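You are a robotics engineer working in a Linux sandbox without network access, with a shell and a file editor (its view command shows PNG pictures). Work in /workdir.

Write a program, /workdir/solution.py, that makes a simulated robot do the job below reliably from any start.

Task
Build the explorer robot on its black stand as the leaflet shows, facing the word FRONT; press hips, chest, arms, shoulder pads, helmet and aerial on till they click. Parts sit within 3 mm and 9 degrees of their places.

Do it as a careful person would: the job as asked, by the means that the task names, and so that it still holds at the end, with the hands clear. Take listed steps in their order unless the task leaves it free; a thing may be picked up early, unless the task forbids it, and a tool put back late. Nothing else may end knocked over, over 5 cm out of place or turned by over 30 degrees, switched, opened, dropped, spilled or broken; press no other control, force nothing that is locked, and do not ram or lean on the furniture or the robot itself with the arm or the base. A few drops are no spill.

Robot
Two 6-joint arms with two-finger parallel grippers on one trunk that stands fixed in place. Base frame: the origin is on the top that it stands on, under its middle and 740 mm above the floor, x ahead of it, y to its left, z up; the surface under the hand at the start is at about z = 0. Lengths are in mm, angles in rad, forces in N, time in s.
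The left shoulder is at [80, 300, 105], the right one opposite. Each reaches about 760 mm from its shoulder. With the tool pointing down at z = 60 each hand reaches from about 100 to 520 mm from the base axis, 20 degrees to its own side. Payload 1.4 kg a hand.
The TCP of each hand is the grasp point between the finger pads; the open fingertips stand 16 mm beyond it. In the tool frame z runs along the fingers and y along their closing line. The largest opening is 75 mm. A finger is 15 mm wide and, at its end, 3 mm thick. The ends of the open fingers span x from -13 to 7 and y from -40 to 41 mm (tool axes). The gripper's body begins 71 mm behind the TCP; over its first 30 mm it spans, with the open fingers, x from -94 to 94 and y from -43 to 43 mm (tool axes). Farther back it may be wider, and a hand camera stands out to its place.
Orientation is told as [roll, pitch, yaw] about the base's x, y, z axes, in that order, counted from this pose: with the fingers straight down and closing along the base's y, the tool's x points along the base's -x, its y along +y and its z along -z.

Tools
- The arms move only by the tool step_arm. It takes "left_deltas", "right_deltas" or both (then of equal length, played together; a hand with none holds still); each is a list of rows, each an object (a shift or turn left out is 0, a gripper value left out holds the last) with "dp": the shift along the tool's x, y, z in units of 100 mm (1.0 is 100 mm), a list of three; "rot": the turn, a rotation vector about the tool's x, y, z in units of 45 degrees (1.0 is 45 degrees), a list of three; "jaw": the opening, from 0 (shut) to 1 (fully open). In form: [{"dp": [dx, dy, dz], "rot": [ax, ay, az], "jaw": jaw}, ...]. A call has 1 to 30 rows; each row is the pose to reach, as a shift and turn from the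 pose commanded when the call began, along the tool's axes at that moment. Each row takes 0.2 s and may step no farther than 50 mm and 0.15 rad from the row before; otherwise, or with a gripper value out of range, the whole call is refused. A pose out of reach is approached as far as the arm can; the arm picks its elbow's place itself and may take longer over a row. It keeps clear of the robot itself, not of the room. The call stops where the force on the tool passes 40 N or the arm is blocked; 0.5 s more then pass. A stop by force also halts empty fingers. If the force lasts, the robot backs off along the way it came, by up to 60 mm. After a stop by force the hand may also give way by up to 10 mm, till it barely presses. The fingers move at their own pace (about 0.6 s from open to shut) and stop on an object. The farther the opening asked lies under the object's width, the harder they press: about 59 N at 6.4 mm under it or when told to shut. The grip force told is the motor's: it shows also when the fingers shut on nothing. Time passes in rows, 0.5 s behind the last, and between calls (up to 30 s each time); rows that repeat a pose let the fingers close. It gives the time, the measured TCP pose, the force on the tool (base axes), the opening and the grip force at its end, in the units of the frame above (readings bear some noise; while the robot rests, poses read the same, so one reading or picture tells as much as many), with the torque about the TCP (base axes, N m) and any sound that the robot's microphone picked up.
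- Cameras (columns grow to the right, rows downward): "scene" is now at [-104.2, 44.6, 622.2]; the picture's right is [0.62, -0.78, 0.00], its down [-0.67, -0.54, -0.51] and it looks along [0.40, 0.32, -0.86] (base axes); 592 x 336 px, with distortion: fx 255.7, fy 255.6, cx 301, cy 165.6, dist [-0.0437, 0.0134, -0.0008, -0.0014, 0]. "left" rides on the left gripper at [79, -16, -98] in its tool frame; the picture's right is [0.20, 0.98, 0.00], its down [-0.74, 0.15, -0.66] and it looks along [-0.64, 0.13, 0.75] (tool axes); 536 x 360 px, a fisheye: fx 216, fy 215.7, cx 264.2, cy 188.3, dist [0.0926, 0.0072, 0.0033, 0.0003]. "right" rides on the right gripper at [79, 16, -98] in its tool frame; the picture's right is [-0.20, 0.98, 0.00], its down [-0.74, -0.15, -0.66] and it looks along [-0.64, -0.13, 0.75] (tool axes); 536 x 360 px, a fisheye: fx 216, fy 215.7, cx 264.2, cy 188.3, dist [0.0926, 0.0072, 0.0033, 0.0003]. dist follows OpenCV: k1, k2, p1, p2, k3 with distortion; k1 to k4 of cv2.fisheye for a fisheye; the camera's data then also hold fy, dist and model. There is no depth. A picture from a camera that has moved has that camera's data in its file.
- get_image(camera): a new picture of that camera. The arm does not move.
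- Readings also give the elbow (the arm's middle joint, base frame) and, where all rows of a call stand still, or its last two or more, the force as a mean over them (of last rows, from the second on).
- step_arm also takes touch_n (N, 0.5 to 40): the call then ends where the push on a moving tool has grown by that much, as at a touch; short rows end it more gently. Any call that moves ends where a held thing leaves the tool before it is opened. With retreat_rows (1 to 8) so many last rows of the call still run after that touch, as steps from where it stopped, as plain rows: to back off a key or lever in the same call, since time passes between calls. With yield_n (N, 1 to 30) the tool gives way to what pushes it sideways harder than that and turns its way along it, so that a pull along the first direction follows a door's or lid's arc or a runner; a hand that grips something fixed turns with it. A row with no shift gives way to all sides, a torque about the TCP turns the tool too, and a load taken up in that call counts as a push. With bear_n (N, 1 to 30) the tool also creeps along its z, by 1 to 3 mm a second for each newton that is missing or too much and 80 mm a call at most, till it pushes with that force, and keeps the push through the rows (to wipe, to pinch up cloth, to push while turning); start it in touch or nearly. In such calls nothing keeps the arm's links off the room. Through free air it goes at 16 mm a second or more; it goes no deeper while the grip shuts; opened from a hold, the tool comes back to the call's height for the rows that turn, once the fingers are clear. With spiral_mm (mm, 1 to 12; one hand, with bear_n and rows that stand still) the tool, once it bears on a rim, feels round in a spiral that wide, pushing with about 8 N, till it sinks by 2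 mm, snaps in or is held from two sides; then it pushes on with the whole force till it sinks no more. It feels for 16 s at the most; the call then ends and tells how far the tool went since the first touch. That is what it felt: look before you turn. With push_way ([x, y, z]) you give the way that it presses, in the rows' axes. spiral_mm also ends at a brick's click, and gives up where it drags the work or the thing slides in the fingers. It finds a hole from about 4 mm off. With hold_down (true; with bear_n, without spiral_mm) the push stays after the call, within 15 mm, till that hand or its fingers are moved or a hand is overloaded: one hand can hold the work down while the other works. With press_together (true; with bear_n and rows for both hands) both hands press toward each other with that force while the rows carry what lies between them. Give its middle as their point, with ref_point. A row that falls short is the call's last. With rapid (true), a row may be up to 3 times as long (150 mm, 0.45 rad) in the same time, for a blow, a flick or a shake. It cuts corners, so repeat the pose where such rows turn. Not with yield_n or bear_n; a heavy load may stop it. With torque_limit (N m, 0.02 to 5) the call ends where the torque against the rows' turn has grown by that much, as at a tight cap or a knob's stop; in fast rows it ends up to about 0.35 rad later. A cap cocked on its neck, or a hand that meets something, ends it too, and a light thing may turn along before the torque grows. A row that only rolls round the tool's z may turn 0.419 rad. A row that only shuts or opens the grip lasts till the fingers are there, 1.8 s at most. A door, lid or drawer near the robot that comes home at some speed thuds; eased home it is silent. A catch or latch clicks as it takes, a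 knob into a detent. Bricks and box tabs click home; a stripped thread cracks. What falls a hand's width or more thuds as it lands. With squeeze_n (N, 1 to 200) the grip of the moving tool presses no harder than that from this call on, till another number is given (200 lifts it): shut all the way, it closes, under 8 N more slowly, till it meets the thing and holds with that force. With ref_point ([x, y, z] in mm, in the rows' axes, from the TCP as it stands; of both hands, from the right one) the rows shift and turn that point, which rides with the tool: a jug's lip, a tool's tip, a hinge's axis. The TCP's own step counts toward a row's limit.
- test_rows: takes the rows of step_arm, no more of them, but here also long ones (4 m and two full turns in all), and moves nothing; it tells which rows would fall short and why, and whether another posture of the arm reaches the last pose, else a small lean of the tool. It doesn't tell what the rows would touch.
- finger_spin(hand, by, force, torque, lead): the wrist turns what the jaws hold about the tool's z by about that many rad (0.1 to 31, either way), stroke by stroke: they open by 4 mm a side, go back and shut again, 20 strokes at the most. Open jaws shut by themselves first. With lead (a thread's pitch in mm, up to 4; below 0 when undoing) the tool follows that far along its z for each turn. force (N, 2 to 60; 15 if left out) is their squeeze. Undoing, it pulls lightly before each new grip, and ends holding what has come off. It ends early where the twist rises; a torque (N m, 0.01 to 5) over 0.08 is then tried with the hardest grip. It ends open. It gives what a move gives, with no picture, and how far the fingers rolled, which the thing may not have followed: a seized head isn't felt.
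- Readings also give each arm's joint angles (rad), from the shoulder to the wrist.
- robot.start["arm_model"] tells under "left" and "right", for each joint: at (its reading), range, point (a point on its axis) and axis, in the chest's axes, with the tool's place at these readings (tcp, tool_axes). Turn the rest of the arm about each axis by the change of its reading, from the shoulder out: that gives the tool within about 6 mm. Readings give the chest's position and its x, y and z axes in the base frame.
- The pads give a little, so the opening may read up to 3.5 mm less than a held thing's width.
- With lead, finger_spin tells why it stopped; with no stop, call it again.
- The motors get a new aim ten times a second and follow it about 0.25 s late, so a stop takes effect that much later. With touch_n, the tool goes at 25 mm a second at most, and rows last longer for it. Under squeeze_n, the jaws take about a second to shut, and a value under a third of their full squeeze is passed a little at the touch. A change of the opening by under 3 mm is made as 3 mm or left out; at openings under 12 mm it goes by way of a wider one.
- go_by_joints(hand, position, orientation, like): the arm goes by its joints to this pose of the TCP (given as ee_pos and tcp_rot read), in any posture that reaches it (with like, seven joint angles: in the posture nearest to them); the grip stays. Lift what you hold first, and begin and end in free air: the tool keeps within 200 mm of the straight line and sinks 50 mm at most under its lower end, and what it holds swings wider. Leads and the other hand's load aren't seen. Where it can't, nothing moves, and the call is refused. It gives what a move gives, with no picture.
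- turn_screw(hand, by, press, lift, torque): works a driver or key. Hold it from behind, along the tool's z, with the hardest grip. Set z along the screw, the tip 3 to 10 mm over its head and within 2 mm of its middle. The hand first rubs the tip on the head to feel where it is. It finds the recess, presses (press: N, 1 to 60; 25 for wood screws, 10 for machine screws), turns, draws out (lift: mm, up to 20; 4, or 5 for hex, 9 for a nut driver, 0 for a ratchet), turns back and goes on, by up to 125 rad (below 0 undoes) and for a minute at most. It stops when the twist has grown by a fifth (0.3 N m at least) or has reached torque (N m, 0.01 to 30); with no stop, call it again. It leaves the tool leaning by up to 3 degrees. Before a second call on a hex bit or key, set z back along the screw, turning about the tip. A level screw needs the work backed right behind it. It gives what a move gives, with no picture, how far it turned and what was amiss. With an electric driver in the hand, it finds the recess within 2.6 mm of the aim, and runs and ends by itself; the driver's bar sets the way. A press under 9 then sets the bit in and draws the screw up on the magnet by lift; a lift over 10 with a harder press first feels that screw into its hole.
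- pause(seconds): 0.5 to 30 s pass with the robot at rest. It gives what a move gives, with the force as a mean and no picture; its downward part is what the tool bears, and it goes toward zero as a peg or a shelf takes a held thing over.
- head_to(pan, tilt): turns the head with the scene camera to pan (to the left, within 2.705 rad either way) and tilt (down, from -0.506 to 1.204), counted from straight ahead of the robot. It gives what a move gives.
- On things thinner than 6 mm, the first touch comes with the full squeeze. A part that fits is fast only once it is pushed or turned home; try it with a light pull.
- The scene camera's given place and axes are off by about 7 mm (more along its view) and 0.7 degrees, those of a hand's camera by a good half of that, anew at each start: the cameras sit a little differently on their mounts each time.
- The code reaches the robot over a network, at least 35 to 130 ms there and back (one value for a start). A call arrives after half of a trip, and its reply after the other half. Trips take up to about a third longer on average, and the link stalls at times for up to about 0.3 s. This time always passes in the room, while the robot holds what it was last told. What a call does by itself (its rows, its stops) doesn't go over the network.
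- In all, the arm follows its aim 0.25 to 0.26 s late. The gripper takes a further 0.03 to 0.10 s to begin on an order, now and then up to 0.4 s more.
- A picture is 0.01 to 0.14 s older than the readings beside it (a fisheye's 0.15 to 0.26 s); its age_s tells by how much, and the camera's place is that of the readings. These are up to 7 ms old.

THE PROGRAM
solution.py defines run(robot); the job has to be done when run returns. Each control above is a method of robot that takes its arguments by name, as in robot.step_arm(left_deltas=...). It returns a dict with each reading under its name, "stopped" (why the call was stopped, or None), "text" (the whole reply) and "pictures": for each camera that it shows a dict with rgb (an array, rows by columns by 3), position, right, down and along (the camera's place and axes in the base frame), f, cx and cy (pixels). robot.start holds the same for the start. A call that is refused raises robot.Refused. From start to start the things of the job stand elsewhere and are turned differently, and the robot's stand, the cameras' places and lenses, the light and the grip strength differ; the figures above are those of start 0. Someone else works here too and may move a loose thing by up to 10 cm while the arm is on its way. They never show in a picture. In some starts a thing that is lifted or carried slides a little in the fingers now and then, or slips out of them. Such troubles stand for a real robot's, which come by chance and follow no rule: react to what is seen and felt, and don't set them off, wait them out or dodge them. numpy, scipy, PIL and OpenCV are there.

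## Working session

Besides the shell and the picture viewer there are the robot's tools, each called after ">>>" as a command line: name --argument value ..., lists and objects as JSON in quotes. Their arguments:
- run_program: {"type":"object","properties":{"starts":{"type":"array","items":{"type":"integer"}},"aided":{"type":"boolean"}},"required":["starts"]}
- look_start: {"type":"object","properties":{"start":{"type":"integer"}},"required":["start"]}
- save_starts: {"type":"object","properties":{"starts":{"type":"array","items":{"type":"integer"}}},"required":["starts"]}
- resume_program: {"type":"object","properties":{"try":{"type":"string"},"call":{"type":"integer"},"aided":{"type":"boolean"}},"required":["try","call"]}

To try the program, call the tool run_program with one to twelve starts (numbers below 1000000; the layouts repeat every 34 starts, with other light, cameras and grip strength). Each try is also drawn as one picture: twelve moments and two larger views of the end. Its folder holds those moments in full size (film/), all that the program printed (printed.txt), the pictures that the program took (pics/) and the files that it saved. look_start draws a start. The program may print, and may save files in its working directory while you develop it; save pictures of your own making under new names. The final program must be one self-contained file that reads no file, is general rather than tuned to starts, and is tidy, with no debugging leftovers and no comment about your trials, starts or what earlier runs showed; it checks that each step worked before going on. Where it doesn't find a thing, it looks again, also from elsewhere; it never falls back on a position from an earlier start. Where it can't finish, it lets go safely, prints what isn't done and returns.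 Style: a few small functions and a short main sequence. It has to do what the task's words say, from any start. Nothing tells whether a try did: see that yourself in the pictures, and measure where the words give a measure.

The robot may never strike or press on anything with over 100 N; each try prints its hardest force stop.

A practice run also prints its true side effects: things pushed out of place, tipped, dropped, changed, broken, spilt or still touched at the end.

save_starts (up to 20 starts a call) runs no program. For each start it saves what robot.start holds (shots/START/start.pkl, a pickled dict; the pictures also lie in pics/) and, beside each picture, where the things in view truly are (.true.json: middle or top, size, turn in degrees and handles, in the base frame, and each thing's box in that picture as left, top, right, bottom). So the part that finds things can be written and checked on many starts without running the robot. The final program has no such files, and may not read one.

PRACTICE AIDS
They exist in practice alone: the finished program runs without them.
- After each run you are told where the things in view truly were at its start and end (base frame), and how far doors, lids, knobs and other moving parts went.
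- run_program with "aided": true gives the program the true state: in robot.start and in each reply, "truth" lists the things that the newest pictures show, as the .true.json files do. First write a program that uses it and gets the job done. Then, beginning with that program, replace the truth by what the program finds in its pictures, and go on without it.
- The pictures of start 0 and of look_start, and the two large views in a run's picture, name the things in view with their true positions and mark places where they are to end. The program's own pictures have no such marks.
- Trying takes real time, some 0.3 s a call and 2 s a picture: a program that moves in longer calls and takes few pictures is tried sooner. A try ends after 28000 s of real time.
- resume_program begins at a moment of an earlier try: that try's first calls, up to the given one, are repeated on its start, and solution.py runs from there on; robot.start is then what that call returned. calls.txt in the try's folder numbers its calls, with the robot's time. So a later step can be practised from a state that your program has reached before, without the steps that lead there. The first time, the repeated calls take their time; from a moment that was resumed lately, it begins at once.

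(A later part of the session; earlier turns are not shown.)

```bash
cd /workdir && cat job.py
```

```text
from planner import *

class Handler(Planner):
    """Picking parts up, putting them down, and bringing them within easy reach."""

    def measure(self, thing, span=6):
        """Fits a thing that stands about where it is thought to, or has tipped over there, in a new picture; tells if it is there."""
        pic, was = self.look(), thing.pose
        others = self.near(thing, [pic])
        views = [View(pic, others)]
        quality = settle_any_way(thing, views, others, span)
        if quality < .16 and self.on_table(thing):
            twin, better = match([thing.kind], thing.middle, views, others, 12, True)
            note("  other rest", quality, better, twin and twin.pose[2, :3])
            if better > max(1.6 * quality, .12):
                thing.pose, quality = twin.pose, better
        note("  seen", thing.kind.name, quality, difference(thing.pose, was) * [1, 1, 1, 57, 57, 57])
        if thing.kind.round:
            thing.pose = thing.pose @ pose(rz(rotvec(inv(thing.pose) @ was)[2]))
        thing.pose = thing.pose if quality > .025 else was
        return quality > .025

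    def approach(self, thing, planner):
        """Brings the open hand before a thing and measures it from there, till the plan holds for where it truly is."""
        for _ in range(3):
            plan, was = planner(), thing.pose
            if not plan:
                raise Trouble(f"there is no way to grip the {thing.kind.name}")
            note("  plan", plan.cost, "w", plan.width, "lean", np.degrees(np.arctan2(-plan.before[2, 0], -plan.before[2, 2])))
            self.doing = [was @ plan.first]
            self.travel(plan.before, plan.opening)
            if not self.measure(thing) or self.stale:
                raise Trouble(f"the {thing.kind.name} or a part near it is not where it was")
            if np.abs(difference(thing.pose, was) / [5, 5, 5, .15, .15, .15]).max() < 1:
                return plan
        raise Trouble(f"the {thing.kind.name} cannot be measured")

    def grip(self, thing, planner):
        arm, plan = self.arm, self.approach(thing, planner)
        self.doing = [thing.pose @ plan.first, plan.goal @ plan.last]
        arm.slide(self.doing[0])
        arm.jaw(plan.width - 7)
        if not arm.holds() or abs(arm.width + 1 - plan.width) > 3.5:
            raise Trouble(f"the grip on the {thing.kind.name} is wrong")
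        pic = self.look()
        was, y = thing.pose, unit(pic.tool[:3, 1] * [1, 1, 0])
        info, ahead = thing.freedom.copy(), np.cross(y, Z)
        info[:3, :3] += 8 * np.outer(ahead, ahead)
        thing.pose = pose(p=y * ((pic.tool - was @ plan.first)[:3, 3] @ y)) @ was
        thing.pose, share, _ = refine(thing.shape, thing.pose, [pic], info, self.near(thing, [pic]))
        self.held, self.in_hand = thing, inv(pic.tool) @ thing.pose @ plan.first @ inv(plan.last)
        note("  gripped", arm.width - plan.width, "share", share, "in hand", difference(self.in_hand, inv(plan.last)) * [1, 1, 1, 57, 57, 57])
        return plan

    def lift(self):
        self.arm.rise(45 if self.held.pose[2, 3] > 2 and self.held.upright else 25)

    def fit_held(self, pic, free=True):
        """Measures anew where the held part lies in the hand; while it hangs free, it may have slid down or swung between the fingers.

        How far off it is cannot be seen well, so that stays as it was gripped."""
        shape, T = self.held.shape, pic.tool @ self.in_hand
        self.held.pose, others, hinge = T, self.near(self.held, [pic]), pic.tool[:3, 1]
        grip, ray = inv(self.in_hand)[:3, 3], unit(pic.tool[:3, 3] - pic.pose[:3, 3])
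        firm = np.diag([1, 1, 1, 1e5, 1e5, 1e5])
        firm[:3, :3] += 200 * np.outer(ray, ray)
        loose = firm.copy()
        loose[3:, 3:] -= (1e5 - 50) * np.outer(hinge, hinge)
        U, share, count = refine(shape, T, [pic], firm, others, grip)
        if free:
            V = search(shape, T, [pic], np.array([np.r_[np.cross(ray, hinge), 0 * Z], np.r_[0 * Z, hinge]]), (10, .25), others, pic.tool[:3, 3], 12)
            V, better, edges = refine(shape, V, [pic], loose, others, grip)
            if better > 1.45 * share and edges > 50:
                note("  SLID", share, better, count, edges, difference(V, T) * [1, 1, 1, 57, 57, 57])
                U, share = V, better
        self.held.pose, self.in_hand = U, inv(pic.tool) @ U
        pic.blockers = pic.blockers + [(shape, U)]
        if share < .08 and count > 50 and free:
            raise Trouble(f"the {self.held.kind.name} has shifted in the hand")
        note("  H", share, count)

    def let_go(self, T, opening):
        arm, thing = self.arm, self.held
        thing.pose, self.held = T, None
        arm.send([arm.aim] * 2, opening)
        self.draw_back(thing)

    def draw_back(self, *touched):
        arm = self.arm
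        for need in (1.4, 0, -2):
            out = way_out(arm, arm.tool(), arm.width, self.obstacles(*touched * (need < 1)), need)
            if out is not None:
                return arm.slide(out)
        arm.follow(np.linspace(arm.q, way_clear(arm, self.obstacles()), 6)[1:])

    def put_down(self, goal, opening, rest):
        self.arm.slide(lifted(goal, -1.5) @ inv(self.in_hand), 4)
        self.let_go(rest, opening)

    def move(self, thing, goal, rest):
        plan = self.grip(thing, lambda: self.plan_move(thing, goal))
        self.lift()
        self.travel(lifted(goal, 18) @ inv(self.in_hand))
        self.fit_held(self.look())
        self.put_down(goal, plan.ending, rest)
        if not self.measure(thing):
            raise Trouble(f"the {thing.kind.name} does not stand where it was put")

    def set_aside(self):
        """Puts the held part down wherever that is easiest."""
        thing, G = self.held, inv(self.in_hand)
        places = self.places(thing) or self.places(Thing(thing.kind, pose(rx(1))))
        places = np.reshape([T @ S for T in places for S in thing.kind.spins], (-1, 4, 4))
        costs = comfort(self.arm, places @ G)
        places = [places[k] for k in np.argsort(costs)[:60] if costs[k] < np.inf]
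        for spot, lean in itertools.product(self.spots(thing), (30, 45, 15, 60)):
            T = pose(tool(self.bearing(np.array(spot))[0], lean), spot) @ self.in_hand
            places.append(lifted(T, -apply(T, thing.shape.points)[:, 2].min()))
        for place in places:
            access = self.access(thing, place, G, self.arm.width)
            if access and self.way(lifted(place, 18) @ G):
                self.travel(lifted(place, 18) @ G)
                return self.put_down(place, access[1], place)
        raise Trouble(f"there is no place for the {thing.kind.name}")

    def inspect(self, thing):
        """Finds a thing anew from near by; gives it as it now is."""
        kind, was = thing.kind, set(self.things) - {thing}
        self.take_stock(self.look_at(thing.middle), True, [thing])
        found = [t for t in self.all(kind) if t not in was]
        if not found:
            raise Trouble(f"the {kind.name} is not where it was")
        return found[0]

    def drag(self, thing):
        """Draws a thing nearer by a pinch, and finds it again."""
        arm, thing = self.arm, self.inspect(thing)
        plan = self.pinch(thing, 25)
        if not plan:
            raise Trouble(f"the {thing.kind.name} is out of reach")
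        first, last = self.doing = thing.pose @ plan.first, thing.pose @ plan.last
        self.travel(plan.before, plan.opening)
        self.look()
        if self.stale:
            raise Trouble(f"the {thing.kind.name} or a part near it is not where it was")
        arm.creep(first)
        note("  crept", apply(arm.tool(), FINGERTIP) - apply(first, FINGERTIP))
        arm.jaw(0, 5)
        note("  pinch", thing.kind.name, plan.cost, "tilt", first[2, 1], "tip z", apply(first, FINGERTIP)[2], plan.width, arm.width, "by", np.linalg.norm((last - first)[:3, 3]),
             "miss", apply(arm.tool(), FINGERTIP) - apply(first, FINGERTIP))
        if arm.width > 1.5:
            with suppress(Trouble):
                arm.jaw(0, 15)
                arm.follow([arm.q - [0, .015, 0, 0, 0, 0]])
                arm.slide(lifted(last, 10))
                arm.slide(last)
            note("  carried", arm.width, arm.reply["left_gripper_force"], apply(arm.tool(), FINGERTIP) - apply(last, FINGERTIP))
            thing.pose = arm.tool() @ inv(plan.first)
        else:
            arm.shunned.append(first)
        arm.jaw(plan.opening)
        self.draw_back(thing)
        self.inspect(thing)

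    def hidden(self, T, place):
        """The share of a place and its surroundings that the fingers or things hide from the camera of the tool at T."""
        eye = (T @ LENS)[:3, 3]
        rays = place + np.vstack([0 * Z, 18 * np.eye(3), -18 * np.eye(3)]) - eye
        nearest = np.min([shape.cast(U, eye, unit(rays))[0] for shape, U in [(gripper(OPEN), T), *self.obstacles()[:-1]]], 0)
        return np.mean(nearest < np.linalg.norm(place - eye) - 35)

    def look_at(self, place):
        """Two pictures of a place, from the left and from the right."""
        arm, (azimuth, radius), pics = self.arm, self.bearing(place), []
        for side in (-1, 1):
            poses = [arm.cal.trunk() @ about_base(azimuth + side * shift, max(radius - back, 130), place[2] + up, lean)
                     for shift, back, up, lean in self.dice.uniform((4, 10, 20, 0), (14, 130, 140, 45), (300, 4))]
            poses = [T for T in poses if margin(arm.joints(T)) > .1 and unit(apply(inv(T @ LENS), place))[2] > .85]
            free = (T for T in sorted(poses, key=lambda T: self.hidden(T, place) + np.linalg.norm((T @ LENS)[:3, 3] - place) / 1000)
                    if clearance(arm, arm.joints(T), OPEN, self.obstacles(), far=26) > 25)
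            for T in itertools.islice(free, 4):
                if self.way(T, OPEN):
                    self.travel(T, OPEN)
                    pics.append(self.look())
                    break
        return pics

    def fetch(self, thing, limit=120, depth=0):
        """One move that helps to get a thing to a handy place: its own, or that of a part in the way. Tells if there was one."""
        plan = self.way_to(thing)
        blocker = None if plan or depth > 2 else self.blocker(thing)
        if blocker and self.fetch(blocker, depth=depth + 1):
            return True
        plan = plan or self.way_to(thing, 25)
        if plan and plan.goal is None:
            self.drag(thing)
        elif plan and (plan := self.plan_regrasp(thing, limit)):
            self.move(thing, plan.goal, plan.rest)
        return bool(plan)

    def look_ahead(self):
        """Once the legs are on, fetches the far parts before the growing figure stands in the arm's way."""
        step = len(self.built)
        for kind, *_ in STEPS[step + 1:] if step > 5 else ():
            for _ in range(8):
                far = [t for t in self.loose() if t.kind is kind and self.radius(t) > 470 and (
                    self.turn_of(t) > 9 and (step > 8 or self.way_to(t, 10)) or not self.imagined(step + 1, t, True).way_to(t, 10))]
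                if not (far and self.fetch(far[0])):
                    break

class Job(Handler):
    """Mounting the parts, step by step."""
    mended = given_up = 0  # pops that have been seen to, and clicks that would not come

    def level(self, seat):
        """Where the held part's mouth is, from its place on the figure."""
        return apply(inv(seat.at()) @ self.arm.tool() @ self.in_hand, seat.kind.mouth) - seat.kind.mouth

    def sight(self, seat, free=True):
        """Measures the held part and the part that takes it in one picture; where little of that shows, the whole figure."""
        pic, parts, place = self.look(), [seat.support], seat.support.pose
        self.fit_held(pic, free)
        tie = np.diag([10, 10, 30, 1e7, 1e7, 1e3])
        T, share, count = refine(seat.support.shape, place, [pic], tie, self.near(seat.support, [pic]))
        if share < .12 or count < 80:
            note("  WHOLE", share, count, difference(T, place)[[0, 1, 5]] * [1, 1, 57])
            parts = self.all(STAND) + self.built
            figure = Shape(*[(paint, apply(inv(place) @ t.pose, np.array(points))) for t in parts for paint, points in t.shape.solids])
            T, share, count = refine(figure, search(figure, place, [pic], LEVEL[:2], (5, 5)), [pic], tie)
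        if share < .08:
            raise Trouble("the figure is not where it was")
        for part in parts:
            part.pose = moved(part.pose, difference(T, place) @ LEVEL.T @ LEVEL, place[:3, 3])
        note("  S", share, count, difference(T, place)[[0, 1, 5]] * [1, 1, 57], "at", self.level(seat) - [0, 0, seat.entry],
             "rot", rotvec(inv(seat.at()) @ self.arm.tool() @ self.in_hand) * 57)

    def engage(self, seat, ahead, aside):
        """Sets the held part down just short of its place and slides it outward till it drops in. Tells if it did."""
        arm, kind, entry, out = self.arm, seat.kind, seat.entry, self.arm.outward()
        side, sunk = np.cross(Z, out), lambda: entry - self.level(seat)[2]
        start = lambda: pose(p=(ahead - 3) * out + aside * side) @ seat.at(entry) @ kind.lean
        arm.slide(lifted(start(), 6) @ inv(self.in_hand), 5)
        self.sight(seat)
        point = apply(self.in_hand, kind.mouth)
        landing = apply(start(), kind.mouth) - apply(arm.tool(), point)
        arm.steer(point, landing + np.vstack([np.linspace(3 * Z, -5 * Z, 5), np.linspace(0 * out, 7.5 * out, 13) - 6.5 * Z]))
        first = self.level(seat) - [0, 0, entry]
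        arm.steer(point, np.outer(np.sin(np.arange(1, 9) * np.pi / 3), 2 * side) - np.linspace(3 * Z, min(9, entry + 1 - sunk()) * Z, 8))
        note("  engaged", first, self.level(seat) - [0, 0, entry], np.array(arm.reply["left_wrist_force"]))
        if sunk() > 4:
            self.sight(seat, False)
        return sunk() > 4

    def thread(self, seat):
        """Carries the held part to its peg or hole and gets it started there."""
        self.lift()
        self.travel(seat.at(seat.entry + 20) @ seat.kind.lean @ inv(self.in_hand))
        self.sight(seat)
        for ahead, aside in (0, 0), (0, 0), (0, -1.3), (0, 1.3), (-3, 0), (3, 0), (0, -2.5), (0, 2.5):
            if self.engage(seat, ahead, aside):
                return
            self.arm.rise(seat.entry + 8 - self.level(seat)[2], 4)
        raise Trouble(f"the {seat.kind.name} does not find its place")

    def unclicked(self, steps):
        """How many joints of so many steps are not heard to be home."""
        return max(0, sum(step[-1] for step in STEPS[:steps]) - self.arm.snaps + self.arm.pops)

    def press(self, point, steps):
        """Presses down on a point of the tool, harder and harder, till the joints of so many steps have clicked or one pops.

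        A push on a shoulder aims between the legs, also while it eases, so as not to lever the hips off."""
        arm, stand, pops = self.arm, self.all(STAND)[0].pose, self.arm.pops
        aside = apply(inv(stand) @ arm.tool(), point)[0]
        base, way = arm.aim.copy(), .1 * arm.outward() - .4 * np.sign(aside) * (abs(aside) > 20) * stand[:3, 0] - Z
        for force in (12, 19, 24, 28, 32, 37, 42, 45):
            arm.push(base, point, force * way)
            if not self.unclicked(steps) or arm.pops > pops:
                break
        note("  press", force, np.array(arm.reply["left_wrist_force"]), arm.snaps, arm.pops)
        arm.push(base, point, .3 * force * way)
        arm.send([base] * 2)

    def poke(self, thing):
        """Presses an arm home with a fingertip on either side of its peg; a gripped one would lever the hips off."""
        arm, corner = self.arm, np.array([FINGER[0][2], 0, FINGER[0][0]])
        top = thing.pose @ pose(p=thing.shape.high * Z)
        poses = np.array([top @ pose(tool(heading, lean)) @ pose(p=-corner) for heading in (0, 180) for lean in range(12, 49, 4)])
        costs = comfort(arm, poses) + comfort(arm, lifted(poses, 25))
        costs += [np.inf if clearance(arm, arm.joints(lifted(T, 15)), 10, self.obstacles()) < 1 else 0 for T in poses]
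        if costs.min() == np.inf:
            raise Trouble(f"there is no way to press the {thing.kind.name}")
        T = poses[costs.argmin()]
        self.travel(lifted(T, 27), 10)
        self.look()
        arm.slide(lifted(T, 3.5), 5)
        arm.slide(T, 3)
        note("  poke", costs.min(), T[2, 2], apply(inv(top) @ arm.tool(), corner))
        self.press(corner, len(self.built))
        arm.slide(lifted(T, 27))

    def reseat(self, thing):
        """Lifts a part of the figure a little, so that a joint that has popped can catch again, and presses it down."""
        arm, place = self.arm, thing.pose
        try:
            plan = self.grip(thing, lambda: self.choose(thing, thing.pose, lambda G, width: np.hypot(*G[:2, 3]) < 13 and (0, 0), 50))
        finally:
            thing.pose = place
        T = arm.tool()
        for height in (6, 1):
            arm.slide(lifted(T, height), 2)
        self.press(apply(self.in_hand, thing.kind.mouth), len(self.built))
        self.let_go(place, plan.width + 8)

    def secure(self):
        """Sees to the clicks that are still due: after a pop it reseats the trunk, else it presses the last part again."""
        pressed = [thing for thing, step in zip(self.built, STEPS) if step[-1]]
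        for _ in range(5):
            if self.unclicked(len(self.built)) <= self.given_up:
                break
            pops = self.arm.pops
            if pops > self.mended:
                self.reseat([thing for thing in pressed if thing.kind in (HIPS, CHEST, HELMET)][-1])
                self.mended = pops
            elif pressed[-1].kind in (LEFT_ARM, RIGHT_ARM):
                self.poke(pressed[-1])
            else:
                self.reseat(pressed[-1])
        self.given_up, self.mended = self.unclicked(len(self.built)), self.arm.pops

    def mount(self, thing, seat):
        arm, started = self.arm, seat.height_of(thing) is not None
        plan = self.grip(thing, lambda: self.plan_mount(thing, seat))
        if not started:
            self.thread(seat)
        top = min(self.level(seat)[2], seat.entry - 7)
        for height in np.linspace(top, plan.ending, int(abs(top - plan.ending) / 40) + 2)[1:]:
            arm.slide(pose(p=-.8 * arm.outward()) @ seat.at(height) @ inv(self.in_hand), 6)
            note("  down", self.level(seat), np.array(arm.reply["left_wrist_force"]), "rot", rotvec(inv(seat.at()) @ self.arm.tool() @ self.in_hand) * 57)
        if seat.click and thing.kind not in (LEFT_ARM, RIGHT_ARM):
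            self.press(apply(self.in_hand, thing.kind.mouth), len(self.built) + 1)
        self.let_go(seat.at(), plan.width + 8)
        self.check(thing, seat)

    def check(self, thing, seat):
        """Looks whether a part sits in its place; if so, the step is done."""
        pic = self.look()
        others = self.near(thing, [pic])
        T = search(thing.shape, seat.at(), [pic], np.eye(6)[[2]], [12], others, steps=12)
        T, share, _ = refine(thing.shape, T, [pic], np.diag([3, 3, .1, 1e4, 1e4, 30]), others)
        off = difference(T, seat.at())
        note("  mounted", share, off * [1, 1, 1, 57, 57, 57])
        low = off[2] < 2.5 + 2 * (seat.click + self.unclicked(len(self.built)))
        thing.pose = seat.at(0 if low else off[2]) @ pose(rz(off[5] * (not thing.kind.round)))
        if share < .08 or not low:
            raise Trouble(f"the {thing.kind.name} is not home")
        self.built.append(thing)

    def build(self):
        """Mounts the next part, fetching it first if it cannot be mounted from where it is."""
        self.look_ahead()
        for limit in (12, 16, 16, 20, 30, 30, 30, 30):
            seat = self.seat()
            parts = [t for t in self.loose() if t.kind is seat.kind]
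            started = [t for t in parts if seat.height_of(t) is not None]
            options = [(self.plan_mount(t, seat, 30), t) for t in started or parts]
            if not options:
                raise Trouble(f"no {seat.kind.name} is to be seen")
            plan, thing = min(options, key=lambda o: o[0].cost if o[0] else 99 - o[1].upright)
            if plan and (started or plan.cost < limit or not self.fetch(thing, 2 * plan.cost)):
                return self.mount(thing, seat)
            if not plan and (started or not self.fetch(thing)):
                break
        raise Trouble(f"the {seat.kind.name} cannot be brought to its place")

    def free_hand(self):
        """Puts down what the hand holds, and takes the hand away from things."""
        arm, thing = self.arm, self.held
        if thing in self.built:
            return self.let_go(thing.pose, arm.width + 9)
        if thing and arm.holds():
            thing.pose = arm.tool() @ self.in_hand
            if self.seat().height_of(thing) is None:
                if clearance(arm, arm.q, arm.width, self.obstacles(), (thing.shape, self.in_hand), 16) < 15:
                    arm.rise(20)
                return self.set_aside()
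            return self.let_go(thing.pose, arm.width + 9)
        if thing:
            self.things.remove(thing)
            self.held = None
        if clearance(arm, arm.q, arm.width, self.obstacles(), far=16) < 15:
            arm.jaw(max(arm.opening, arm.width + 12))
            self.draw_back(*self.loose())

    def recover(self):
        """Frees the hand and looks at everything anew, the place of the next part too."""
        self.free_hand()
        if not self.all(STAND):
            self.survey([])
        if not self.all(STAND):
            raise Trouble("the stand is not to be seen")
        seat = self.seat()
        self.survey(self.look_at(apply(seat.at(seat.entry / 2), seat.kind.shape.middle)))
        for thing in self.all(seat.kind):
            if thing not in self.built and (seat.height_of(thing) or 9) < 2.5:
                thing.pose = seat.at()
                return self.built.append(thing)

    def complete(self, step):
        """Does one step of the leaflet, trying again after any trouble. Tells whether it is done."""
        self.arm.shunned = []
        for attempt in range(10):
            try:
                self.doing = []
                if attempt or self.stale or self.missing():
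                    self.recover()
                if len(self.built) == step:
                    self.build()
                self.secure()
                return True
            except Trouble as trouble:
                print(f"step {step + 1}: {trouble}")
                self.arm.shunned += self.doing
        return len(self.built) > step

    def leave(self):
        """Lets go, takes the hand well clear, and tells what is not done."""
        for place in SURVEY[[7, 0, 6]]:
            with suppress(Trouble):
                self.free_hand()
                self.travel(self.arm.cal.trunk() @ about_base(*place), OPEN)
                break
        undone = [step[0].name for step in STEPS[len(self.built):]]
        if undone:
            print("not mounted:", ", ".join(undone))
        elif self.unclicked(len(STEPS)):
            print("not done: a joint has not been heard to click home")
        else:
            print("the explorer robot is built")

def run(robot):
    job = Job(robot)
    job.first_survey()
    for step in range(len(STEPS)):
        if not job.complete(step):
            break
    job.leave()
```

```bash
cd /workdir && cat planner.py
```

```text
from bench import *

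Plan = namedtuple("Plan", "cost first last width opening before ending goal rest")

def cheapest_chain(costs, tilts):
    """Costs are by pose (the start, the end, then any places on the table) and grasp. Gives the cost of the best way
    from start to end, and its pairs of pose and grasp. If there are places, it leads over one to three of them.

    Places come in groups of tilts: a thing that is let go at any of them drops back into the first."""
    to_go, layers, ways = costs[1], [], []
    for _ in range(3 if len(costs) > 2 else 1):
        if len(costs) > 2:
            leaving = np.repeat(costs[2::tilts] + to_go, tilts, 0)
            arriving = costs[2:] + leaving.min(1)[:, None] + 10 + 4 * (np.arange(len(leaving)) % tilts > 0)[:, None]
            layers.insert(0, (arriving.argmin(0), leaving.argmin(1)))
            to_go = arriving.min(0)
        k = (costs[0] + to_go).argmin()
        total, way = costs[0, k] + to_go[k], [(0, k)]
        for place_of, grasp_from in layers:
            n = place_of[k]
            way += [(n + 2, k), (n - n % tilts + 2, grasp_from[n])]
            k = grasp_from[n]
        ways.append((total, way + [(1, k)]))
    return min(ways)

def pinch_quality(poses, filling, halves):
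    """For tool poses: how unsure a pinch is, and the middle and width of the filling that it catches within half its opening.

    It is sure where the fingers touch the part well inside their edges, and right opposite each other."""
    (tip, back, front, *_), R = FINGER[0], np.float32(poses[:, :3, :3].transpose(2, 0, 1))
    x, y, z = R @ np.float32(filling.T) - (R * np.float32(poses[:, :3, 3])).sum(-1, keepdims=True)
    depth = np.minimum(np.minimum(tip - z, z + 25), np.minimum(front - x, (x - back + .95 * (tip - z)) / 1.38))
    caught = (depth > 0) & (np.abs(y) < halves[:, None])
    low, high = np.where(caught, y, OPEN).min(1), np.where(caught, y, -OPEN).max(1)
    sides = [caught & (np.abs(y - end[:, None]) < 1.8) for end in (low, high)]
    shallow = sum(np.maximum(0, 8 - (depth * side).max(1)) for side in sides)
    skew = np.hypot(*[np.subtract(*[(v * side).sum(1) / (side.sum(1) + .01) for side in sides]) for v in (x, z)]) / (np.abs(high - low) + 5)
    return np.where((caught.sum(1) > 10) & (np.maximum(high, -low) < halves - 2), 1.3 * shallow + 8 * skew, 30), (low + high) / 2, high - low

def pinch_poses(thing, heading):
    """Tool poses of one heading that aim past the middle and both ends of a thing, each with half its opening.

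    They lean as far as keeps the camera off the table."""
    shape, found = thing.shape, []
    aims = apply(thing.pose, shape.middle + np.outer([0, -.35, .35], (shape.high - shape.low) * X)) * [1, 1, 0] + rz(np.radians(heading)) @ X * 14
    for twist in range(-60, 51, 10):
        turns = np.array([tool(heading, lean) @ rz(np.radians(twist)) for lean in range(78, 39, -2)])
        lowest = (turns[:, 2] @ (WRIST.points - FINGERTIP).T).min(1)
        for height, spare in itertools.product(range(5, min(int(2 * thing.middle[2]) + 6, 44), 3), (4, 10)):
            R = turns[np.argmax(lowest + height > spare)]
            found += [(pose(R, aim + height * Z - R @ FINGERTIP), half) for aim, half in zip(aims, (OPEN / 2, 16, 16))]
    return map(np.array, zip(*found))

def within_reach(arm, poses):
    """The tool poses, drawn back as far as the arm's reach asks."""
    back = np.zeros_like(poses)
    back[:, :2, 3] = -unit(poses[:, :2, 2])
    for step in (24, 12, 6, 3, 1.5, .75, .4):
        beyond = margin(ik(inv(arm.cal.trunk()) @ (poses + (step - .4) * back)) - arm.cal.x[:6]) < .065
        poses = poses + beyond[:, None, None] * step * back
    return poses

class Planner(Bench):
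    """Chooses grasps, and places on the table where a part can be gripped anew."""
    known_pinches = {}

    def access(self, thing, at, G, width):
        """How the open hand gets at a thing that stands at a pose: cost, opening and the pose that it comes from."""
        others, T = self.obstacles(thing), at @ G
        q = self.arm.joints(T)
        for extra, need, cost in ((26, 5, 0), (16, 3, 1), (10, 1.5, 4)):
            opening = min(width + extra, OPEN)
            if margin(q) > .04 and clearance(self.arm, q, opening, others, floor=need + 1.5, far=need + .1) > need:
                before = way_out(self.arm, T, opening, others + [(thing.shape, at)], 1.4)
                if before is not None:
                    return cost, opening, before

    def release(self, thing, seat, G, width):
        """How far above its seat a part held thus has to be let go: cost and height."""
        others = self.obstacles(thing)
        free = lambda h: min(clearance(self.arm, self.arm.joints(seat.at(h) @ G), w, others, far=6) for w in (width, width + 8))
        poses = [seat.at() @ G, seat.at(seat.entry + 20) @ G, seat.at(seat.entry + 20) @ seat.kind.lean @ G]
        if comfort(self.arm, np.array(poses)).max() == np.inf or free(seat.entry) < 2:
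            return None
        for height in range(0, 1 if seat.click else min(53, int(seat.entry) - 6), 4):
            gap = free(height)
            if gap > (4 if height > 8 else 1.5) and way_out(self.arm, seat.at(height) @ G, width + 8, others, 1.4) is not None:
                return height / 15 + (6 - gap), height

    def choose(self, thing, end, finish, limit, places=(), tilts=1):
        """The first move of the best way that brings a thing to the pose end, where finish(G, width) has to agree to the grasp."""
        holds, spins, poses = grasps(thing.kind), thing.kind.spins, [thing.pose, end, *places]
        plain = np.array([g.G for g in holds])
        costs = np.array([[comfort(self.arm, T @ S @ plain) for S in spins] for T in poses], np.float32)
        costs += [g.drawback / 2 for g in holds]
        costs[1] *= 2 if places else 1
        least, found = costs.min(1), {}
        while len(found) < 4000:
            total, way = cheapest_chain(least, tilts)
            way = [(n, costs[n, :, k].argmin(), k) for n, k in way]
            unchecked = [link for link in way[-1:] + way if link not in found]
            if total > limit:
                return None
            if not unchecked:
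                (_, i, k), (n, j, _) = way[:2]
                return Plan(total, spins[i] @ plain[k], spins[j] @ plain[k], holds[k].width, *found[way[0]][1:], found[way[1]][1],
                            poses[n], poses[way[2][0] if places else n])
            n, i, k = link = unchecked[0]
            G, width = spins[i] @ plain[k], holds[k].width
            found[link] = holds[k].fits and (finish(G, width) if n == 1 else self.access(thing, poses[n], G, width))
            costs[link if holds[k].fits else (..., k)] += found[link][0] - (1 if places else .2) if found[link] else np.inf
            least[:, k] = costs[:, :, k].min(1)

    def plan_mount(self, thing, seat, limit=50):
        return self.choose(thing, seat.at(seat.entry), lambda G, width: self.release(thing, seat, G, width), limit)

    def plan_move(self, thing, goal):
        return self.choose(thing, goal, lambda G, width: self.access(thing, goal, G, width), 50)

    def plan_regrasp(self, thing, limit=120):
        """The move to a place on the table from which the thing will be easier to mount."""
        later, places = self.imagined(self.turn_of(thing), thing), self.places(thing)
        seat = later.seat()
        task = thing, seat.at(seat.entry), lambda G, width: later.release(thing, seat, G, width), limit
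        plan = places and self.choose(*task, places)
        if plan or thing.upright or not places:
            return plan
        across = [unit(np.cross(Z, T[:3, 3] - BASE)) for T in places]
        return self.choose(*task, [U for T, axis in zip(places, across) for U in (T, thing.kind.tilted(T, axis), thing.kind.tilted(T, -axis))], 3)

    def spots(self, thing):
        """A few free places in front of the arm, the roomiest and handiest first."""
        trunk, found, spots = self.arm.cal.trunk(), [], []
        for radius, azimuth in itertools.product(range(170, 460, 35), range(-45, 44, 8)):
            p = apply(trunk, about_base(azimuth, radius, 0, 0)[:3, 3]) * [1, 1, 0]
            column = p + [[0, 0, z] for z in (5, 30, 60, 120, 160)]
            room = min(shape.gap(T, column).min() for shape, T in self.obstacles(thing)) - thing.shape.radius
            if room > 8:
                found.append((min(room, 60) / 15 - abs(radius - 270) / 60 - abs(azimuth) / 20, tuple(p)))
        for _, spot in sorted(found, reverse=True):
            if all(np.linalg.norm(np.subtract(spot, other)) > 60 for other in spots):
                spots.append(spot)
        return spots[:4]

    def places(self, thing):
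        """Poses in which the thing could be set down; one that stands is kept standing."""
        kind, spots = thing.kind, self.spots(thing)
        rests = [T for T, lean in kind.rests if (lean > .15 if T[2, 2] > .99 else lean > .11 and not thing.upright)][:8]
        return [pose(rz(yaw), spot) @ pose(p=-apply(T, kind.shape.middle) * [1, 1, 0]) @ T for spot in spots for T in rests
                for yaw in np.radians(np.arange(0, 360 / (kind.turns if T[2, 2] > .99 else 1), 20))]

    def imagined(self, steps, thing, alone=False):
        """The bench as it will be when so many steps are done; if alone, without loose parts but this thing."""
        twin = copy.copy(self)
        twin.things, twin.built = list(self.things), list(self.built)
        while len(twin.built) < steps:
            part = Thing(twin.seat().kind, twin.seat().at())
            used = [t for t in twin.loose() if t.kind is part.kind and t is not thing][:1]
            twin.things = [t for t in twin.things if t not in used] + [part]
            twin.built.append(part)
        twin.things = [t for t in twin.things if not alone or t is thing or t not in twin.loose()]
        return twin

    def turn_of(self, thing):
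        return next(k for k in range(len(self.built), len(STEPS)) if STEPS[k][0] is thing.kind)

    def bearing(self, point):
        """Azimuth (degrees) and distance of a point from the arm's base."""
        x, y, _ = apply(inv(self.arm.cal.trunk()), point) - BASE
        return np.degrees(np.arctan2(y, x)), np.hypot(x, y)

    def radius(self, thing):
        return self.bearing(thing.middle)[1]

    def way_to(self, thing, limit=14):
        """A grasp that lifts the thing, or else a pinch that draws it nearer."""
        return self.choose(thing, thing.pose, lambda G, width: (0, 0), limit) or (self.radius(thing) > 450 and self.pinch(thing, limit))

    def pinches(self, thing):
        """Cost, tool pose and width of pinches that catch some of a thing between the fingertips, also if they come high, low or short."""
        filling, found = apply(thing.pose, thing.kind.inside[:1000]), []
        for slant in range(-32, 33, 8):
            heading = self.bearing(thing.middle)[0] + slant
            poses, halves = pinch_poses(thing, heading)
            poses = within_reach(self.arm, poses)
            quality, middle, _ = pinch_quality(poses, filling, halves)
            poses[:, :3, 3] += middle[:, None] * poses[:, :3, 1]
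            poses, halves = within_reach(self.arm, poses[quality < 16]), halves[quality < 16]
            quality, middle, widths = pinch_quality(poses, filling, halves)
            worst = np.max([pinch_quality(poses, filling + error, halves)[0] for error in (3 * Z, -3 * Z, rz(np.radians(heading)) @ X * 3)], 0)
            tilts, camera = np.abs(poses[:, 2, 1]), (poses[:, 2, :3] @ WRIST.points.T).min(1) + poses[:, 2, 3]
            finger = poses[:, 2] @ [*FINGERTIP, 1] - (widths / 2 + 12) * tilts
            costs = (quality + worst) / 2 + widths / 10 * tilts + abs(slant) / 20 + np.maximum(0, 10 - camera) / 5 + np.maximum(0, 9 - finger) / 2
            found += itertools.compress(zip(costs, poses, widths), (np.abs(middle) < 2.5) & (finger > 4) & (widths < OPEN - 20))
        return found

    def pinch(self, thing, limit):
        """The best free pinch; the plan's last pose is where the tool draws the thing to."""
        arm, key = self.arm, thing.pose.tobytes()
        if key not in self.known_pinches:
            self.known_pinches[key] = self.pinches(thing)
        free = lambda q, opening, others, need: margin(q) > .05 and clearance(arm, q, opening, others, far=need + .1, floor=need - 2) > need
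        options = [(cost + arm.dislike(T[None])[0] / 2, T, width) for cost, T, width in self.known_pinches[key] if cost < limit]
        for cost, T, width in sorted(options, key=lambda option: option[0]):
            if free(arm.joints(T), width + 20, self.obstacles(), 2):
                way = between(T, pose(p=-140 * unit(T[:3, 2] * [1, 1, 0])) @ T, 14.1)
                way = list(itertools.takewhile(lambda U: free(arm.joints(lifted(U, 5)), width + 20, self.obstacles(thing), 4), way))
                before = way_out(arm, T, width + 20, self.obstacles(), 2)
                if before is not None and len(way) > 4:
                    return Plan(cost, inv(thing.pose) @ T, inv(thing.pose) @ way[-2], width, width + 20, before, None, None, None)

    def blocker(self, thing):
        """The nearest loose part that keeps the hand from a thing."""
        plan = self.imagined(len(self.built), thing, True).way_to(thing, 25)
        poses = [thing.pose @ plan.first, thing.pose @ plan.last, plan.before] if plan else []
        blockers = [t for t in self.loose() if t is not thing
                    and any(clearance(self.arm, self.arm.joints(T), plan.opening, [(t.shape, t.pose)], floor=20) < 6 for T in poses)]
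        return min(blockers, key=self.radius, default=None)
```

```bash
cd /workdir && cat plan.py bench.py
```

```text
from arm import *


def distance(a, A, b, B, far):
    """The gap between two shapes, told up to far."""
    if np.linalg.norm(apply(A, a.middle) - apply(B, b.middle)) > a.radius + b.radius + far:
        return far
    for one, T, two, U in ((a, A, b, B), (b, B, a, A)):
        dots = apply(inv(U) @ T, one.dots)
        dots = dots[((dots > two.low - far) & (dots < two.high + far)).all(1)]
        if len(dots):
            far = min(far, two.gap(np.eye(4), dots).min())
    return far

def clearance(arm, q, width, obstacles, held=None, far=8.0, floor=0.0):
    """How near the arm at these joint angles, and what it holds (shape, pose in the tool), come to the table and the obstacles."""
    T = arm.tool(q)
    balls, radii = links(q)
    balls = apply(arm.cal.trunk(), balls)
    bodies = [(gripper(round(width)), T), (WRIST, T)] + ([(held[0], T @ held[1])] if held else [])
    gap = min(far, *[apply(U, shape.points)[:, 2].min() + floor for shape, U in bodies])
    for other, V in obstacles:
        if other is not BODY and (np.linalg.norm(balls - apply(V, other.middle), axis=1) - radii).min() < other.radius + far:
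            gap = min(gap, (other.gap(V, balls) - radii).min())
        for shape, U in bodies:
            gap = min(gap, distance(shape, U, other, V, max(gap, 0)))
        if gap < 0:
            break
    return gap

def route(arm, goal, width, obstacles, held=None):
    """Corners of a free way in joint space from where the arm is to goal, or None."""
    ends = [(arm.tool(q), clearance(arm, q, width, obstacles, held, 20)) for q in (arm.q, goal)]

    def free(a, b):
        n = int(np.abs(b - a) @ SWEEP / 25) + 1
        for k in np.random.default_rng(0).permutation(n) + .5:
            q = a + (b - a) * k / n
            need = min([room] + [gap - 3 + caution * np.linalg.norm(difference(arm.tool(q), T) * [1, 1, 1, 100, 100, 100]) for T, gap in ends])
            if clearance(arm, q, width, obstacles, held, need + .1) < need:
                return False
        return True

    rng = np.random.default_rng(1)
    about = lambda q, spread: np.clip(q + rng.normal(0, spread, 6), LIMITS[:, 0] + .06, LIMITS[:, 1] - .06)
    for (room, caution), attempt in itertools.product(((20, .15), (11, .05)), range(100)):
        height = (0, 90, 130, 180, 240, 300, 360)[attempt] if attempt < 7 else rng.uniform(100, 380)
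        way = [arm.q, raised(arm.q, height), raised(goal, height), goal]
        if attempt >= 7 and attempt % 3 == 0:
            way[1:3] = way[1:2] * rng.integers(2) + [about((way[1] + way[2]) / 2, .25)] + way[2:3] * rng.integers(2)
        elif attempt >= 7 and attempt % 3 == 1:
            way[2:3] = raised(beside := about(goal, .08), height), beside
        elif attempt >= 7:
            way[1:2] = (beside := about(arm.q, .08)), raised(beside, height)
        if all(free(a, b) for a, b in zip(way, way[1:])):
            for k in range(len(way) - 2, 0, -1):
                if free(way[k - 1], way[k + 1]):
                    del way[k]
            return way[1:]

class Grasp:
    """The tool's pose in a part's frame."""

    def __init__(self, kind, G, width, drawback):
        self.kind, self.G, self.width, self.drawback = kind, G, width, drawback

    @cached_property
    def fits(self):
        """Whether the hand keeps clear of the rest of the part."""
        near = lambda shape: distance(shape, self.G, self.kind.shape, np.eye(4), 5)
        return near(gripper(round(self.width + 1))) > -.2 and near(gripper(round(self.width + 10))) > 2.5 and near(WRIST) > 4

@lru_cache(None)
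def grasps(kind):
    found = []
    for point, axis, width, drawback in kind.grips:
        for y in (axis, -axis)[:1 if kind.round else 2]:
            for lean in np.radians(range(0, 360, 4)):
                z = turn(y * lean) @ (X if y[2] else -Z)
                for depth, cost in ((3, 0), (8, 1), (11.5, 5)):
                    G = pose(np.array([np.cross(y, z), y, z]).T, point - z * depth)
                    rise = max(0, 2.5 - apply(G, gripper(20).points[:16])[:, 2].min())
                    rise *= rise < 12 and z[2] < -.2
                    found.append(Grasp(kind, lifted(G, rise), width, drawback + cost + rise / 5))
    return found

def comfort(arm, poses):
    """How awkward each of these tool poses is for the arm and its camera."""
    q, up = ik(inv(arm.cal.trunk()) @ poses) - arm.cal.x[:6], poses[:, 2]
    lowest = (up[:, :3] @ np.vstack([gripper(20).points[:16], WRIST.points[:8]]).T).min(1) + up[:, 3]
    lean, room = np.degrees(np.arctan2(-up[:, 0], -up[:, 2])), margin(q)
    cost = ((lean - 30) / 20) ** 2 + 6 * np.abs(up[:, 1]) + 3 * np.maximum(0, 1 - room / .3)
    cost += np.maximum(0, 55 - up @ LENS[:, 3]) / 10 + (q[:, 5] / 1.6) ** 2 + 2 * np.maximum(0, 2.5 - lowest)
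    possible = (room > .06) & (lowest > 0) & (up[:, 2] < -.2) & (np.abs(up[:, 1]) < .5) & (up[:, 0] < .8)
    return np.where(possible, cost + arm.dislike(poses), np.inf)

def way_out(arm, T, width, obstacles, need, length=40):
    """A pose to which the open hand can draw back straight from T, or None."""
    back = -T[:3, 2]
    for way in (back, unit(back + [0, 0, 1]), np.array([0, 0, 1.]), unit(back * [1, 1, .2])):
        end = pose(p=way * length) @ T
        path = [arm.joints(U) for U in between(T, end, 14)]
        if all(margin(q) > .04 and clearance(arm, q, width, obstacles, far=need + .1, floor=2) > need for q in path):
            return end

def way_clear(arm, obstacles):
    """Joint angles a short way off, in the direction in which the hand gets clear of things best."""
    J = jac(arm.q) * np.array([1, 1, 1, 60, 60, 60])[:, None]
    ways = unit(np.random.default_rng(0).normal(size=(120, 6)) * [1, 1, 1, .3, .3, .3]) * 35
    ends = np.clip(arm.q + ways @ J @ np.linalg.inv(J.T @ J + 100 * np.eye(6)), LIMITS[:, 0] + .04, LIMITS[:, 1] - .04)
    return max(ends, key=lambda end: sum(clearance(arm, q, arm.width, obstacles, far=15) for q in np.linspace(arm.q, end, 5)[1:]))
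from plan import *

def note(*words):
    print(*[np.round(w, 2) if isinstance(w, (float, np.ndarray)) else w for w in words])

def about_base(azimuth, radius, z, pitch, twist=0, roll=0):
    return pose(tool(azimuth, pitch, roll) @ rz(np.radians(twist)), rz(np.radians(azimuth)) @ [radius, 0, 0] + [60, 300, z])

# Tool poses about the arm's base from which its camera sees the whole work area.
SURVEY = np.array([(8, 290, 185, 14, 0, 0), (-12, 250, 185, 12, 10, 0), (-38, 240, 185, 12, -10, 8), (-62, 300, 170, 10, 15, -8),
                   (-72, 190, 140, 0, 0, 0), (-45, 140, 130, 0, -20, 0), (-5, 150, 135, 0, -30, 10), (28, 250, 180, 12, -25, 0),
                   (34, 400, 180, 20, -30, -10), (22, 480, 195, 34, 0, 0), (6, 440, 200, 30, 15, 8), (-20, 360, 205, 22, 45, 0)])

class Seat:
    """A part's place on the thing that takes it."""

    def __init__(self, kind, support, offset, entry, click, facing):
        self.kind, self.support, self.offset, self.entry, self.click, self.facing = kind, support, offset, entry, click, facing

    def at(self, height=0.0):
        """The part's pose so high above its place; within the play of its peg it faces as the stand does."""
        T = self.support.pose @ pose(p=self.offset)
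        return lifted(T @ pose(rz(np.clip(difference(self.facing.pose, T)[5], -.07, .07))), height)

    def height_of(self, thing):
        """How high above this place a thing is that has started on its peg or in its hole; else None."""
        x, y, z = apply(inv(self.at()) @ thing.pose, self.kind.mouth) - self.kind.mouth
        return z if thing.kind is self.kind and thing.upright and np.hypot(x, y) < 5 and -15 < z < self.entry - 3 else None

class Bench:
    """What stands where, and the arm's ways between it."""

    def __init__(self, robot):
        self.arm, self.dice = Arm(robot), np.random.default_rng(0)
        self.things, self.built, self.held, self.in_hand, self.stale = [], [], None, None, False
        self.other_hand = pose(p=robot.start["right_ee_pos"])

    def all(self, kind):
        return [t for t in self.things if t.kind is kind]

    def loose(self):
        return [t for t in self.things if t.kind.grips and t not in self.built and t is not self.held]

    def on_table(self, thing):
        return apply(thing.pose, thing.shape.points)[:, 2].min() < 2.5

    def seat(self):
        """The place of the next part, or of the last when all are on."""
        kind, support, *fit = STEPS[min(len(self.built), len(STEPS) - 1)]
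        stand = self.all(STAND)[0]
        return Seat(kind, stand if support is None else self.built[support], *fit, stand)

    def obstacles(self, *but):
        things = [(t.shape, t.pose) for t in self.things if t not in but and t is not self.held]
        return things + [(OTHER_HAND, self.other_hand), (BODY, self.arm.cal.trunk())]

    def near(self, thing, pics):
        return in_the_way(self.obstacles(thing), thing.shape, thing.pose, pics)

    def way(self, T, opening=None):
        """Corners of a free way to a tool pose, or None."""
        arm, load = self.arm, self.held and (self.held.shape, self.in_hand)
        arm.fix = np.eye(4)
        return route(arm, arm.joints(T), max(arm.width, opening or 0), self.obstacles(), load) if margin(arm.joints(T)) > 0 else None

    def travel(self, T, opening=None):
        arm, way = self.arm, self.way(T, opening)
        if way is None:
            raise Trouble("no free way")
        path = []
        for a, b in zip([arm.q] + way, way):
            n = int(np.abs(b - a) @ SWEEP / 45) + 1
            path += [a + (b - a) * k / n for k in range(1, n + 1)]
        arm.follow(path, opening)
        if arm.strays():
            note("  STRAYS", arm.q - arm.aim)
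            arm.take_over()
            arm.follow(way[-1:])

    def look(self):
        """A picture; where it shows bare table in a thing's place, the bench is marked for a new survey."""
        pic = self.arm.look()
        for thing in self.loose():
            uv, _, _, area = pixels_over(pic, thing.shape, thing.pose, 200)
            if len(uv) * area > 200 and np.median(likeness(sample(pic.tints, uv)[:, None], np.array([MAT, WOOD]), 1).max(1)) > .6:
                note("  gone?", thing.kind.name, len(uv) * area)
                self.stale = True
        return pic

    def first_survey(self):
        arm, pics = self.arm, []
        arm.follow([raised(arm.q, height) for height in (140, 160, 180)], rest=0)
        for k, place in enumerate(SURVEY):
            with suppress(Trouble):
                arm.follow([ik(about_base(*place))], (50, 25, 8, 35, 75)[k % 5])
                pics.append(arm.snap())
        self.take_stock(arm.calibrate(pics), False)

    def survey(self, pics):
        """Looks over the work area again, from other places than before, adding to these pictures."""
        arm = self.arm
        nearer = lambda place: np.linalg.norm(about_base(*place)[:3, 3] - arm.tool()[:3, 3])
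        for place in np.roll(SURVEY, -np.argmin([nearer(place) for place in SURVEY]), 0):
            for _ in range(12):
                T = arm.cal.trunk() @ about_base(*place + self.dice.uniform(-1, 1, 6) * [10, 50, 25, 8, 25, 10])
                q = arm.joints(T)
                if margin(q) > .05 and clearance(arm, q, OPEN, self.obstacles(), far=31) > 30:
                    with suppress(Trouble):
                        self.travel(T, self.dice.choice([5, 40, OPEN]))
                        pics.append(arm.look())
                    break
        self.take_stock(pics, True)

    def take_stock(self, pics, fallen, doubted=()):
        """Keeps the things that the pictures still show in their places (all but the doubted, if some are), and looks for the others."""
        self.stale, was, stood = False, self.things, [t.pose for t in self.all(STAND)]
        self.things = list(self.built)
        scene = Scene(pics, self.obstacles())
        for thing in was:
            if thing not in self.built and thing not in doubted and (doubted or thing.kind is LEAFLET or scene.confirms(thing, was)):
                self.things.append(scene.add(thing))
        self.things += [] if self.all(STAND) else scene.find([STAND], 80, 6) or [t for t in was if t.kind is STAND]
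        if not self.all(STAND):
            return
        stand, seat = self.all(STAND)[0], self.seat()
        if stood:
            self.carry_along(stand, stood[0])
        self.things += [] if self.all(LEAFLET) else scene.find_leaflet(stand)
        if fallen and not doubted and seat.kind in self.missing():
            self.things += scene.find_among(seat.kind, [seat.at(height) for height in np.arange(0, seat.entry, 3)])
        self.things += scene.find([kind for kind in self.missing() if kind not in (LEAFLET, FLAG, LANTERN)], fallen=fallen)
        for rack, kind in itertools.product(self.all(RACK), [kind for kind in (FLAG, LANTERN) if kind in self.missing()]):
            self.things += scene.find_among(kind, [rack.pose @ pose(rz(yaw), (0, y, RACK_FLOOR)) for y in (-32, 32)
                                                   for yaw in np.radians(np.arange(0, 360 / kind.turns, 15))])
        if fallen:
            self.things += scene.find([kind for kind in self.missing() if kind.grips], 16, 12, True)
        for thing in self.loose():
            if thing.upright and thing not in was:
                period = 2 * np.pi / thing.kind.turns
                thing.pose = thing.pose @ pose(rz(period * np.rint(difference(stand.pose, thing.pose)[5] / period)))
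        note("found", len(self.things), "missing", [kind.name for kind in self.missing()], [(t.kind.name, *t.pose[:2, 3].round().tolist(), t.pose[2, :3].round(1).tolist()) for t in self.things if fallen and t not in was])

    def carry_along(self, stand, stood):
        """If the stand has been moved from where it stood, what is built on it has gone with it."""
        stand.pose = stand.pose @ pose(rz(np.pi * (stand.pose[:3, 0] @ stood[:3, 0] < 0)))
        if np.linalg.norm(difference(stand.pose, stood) * [1, 1, 1, 50, 50, 50]) > 5:
            for thing in self.built:
                thing.pose = stand.pose @ inv(stood) @ thing.pose

    def missing(self):
        kinds = [STAND, LEAFLET, RACK] + [step[0] for step in STEPS]
        for thing in self.things:
            kinds.remove(thing.kind)
        return kinds
```

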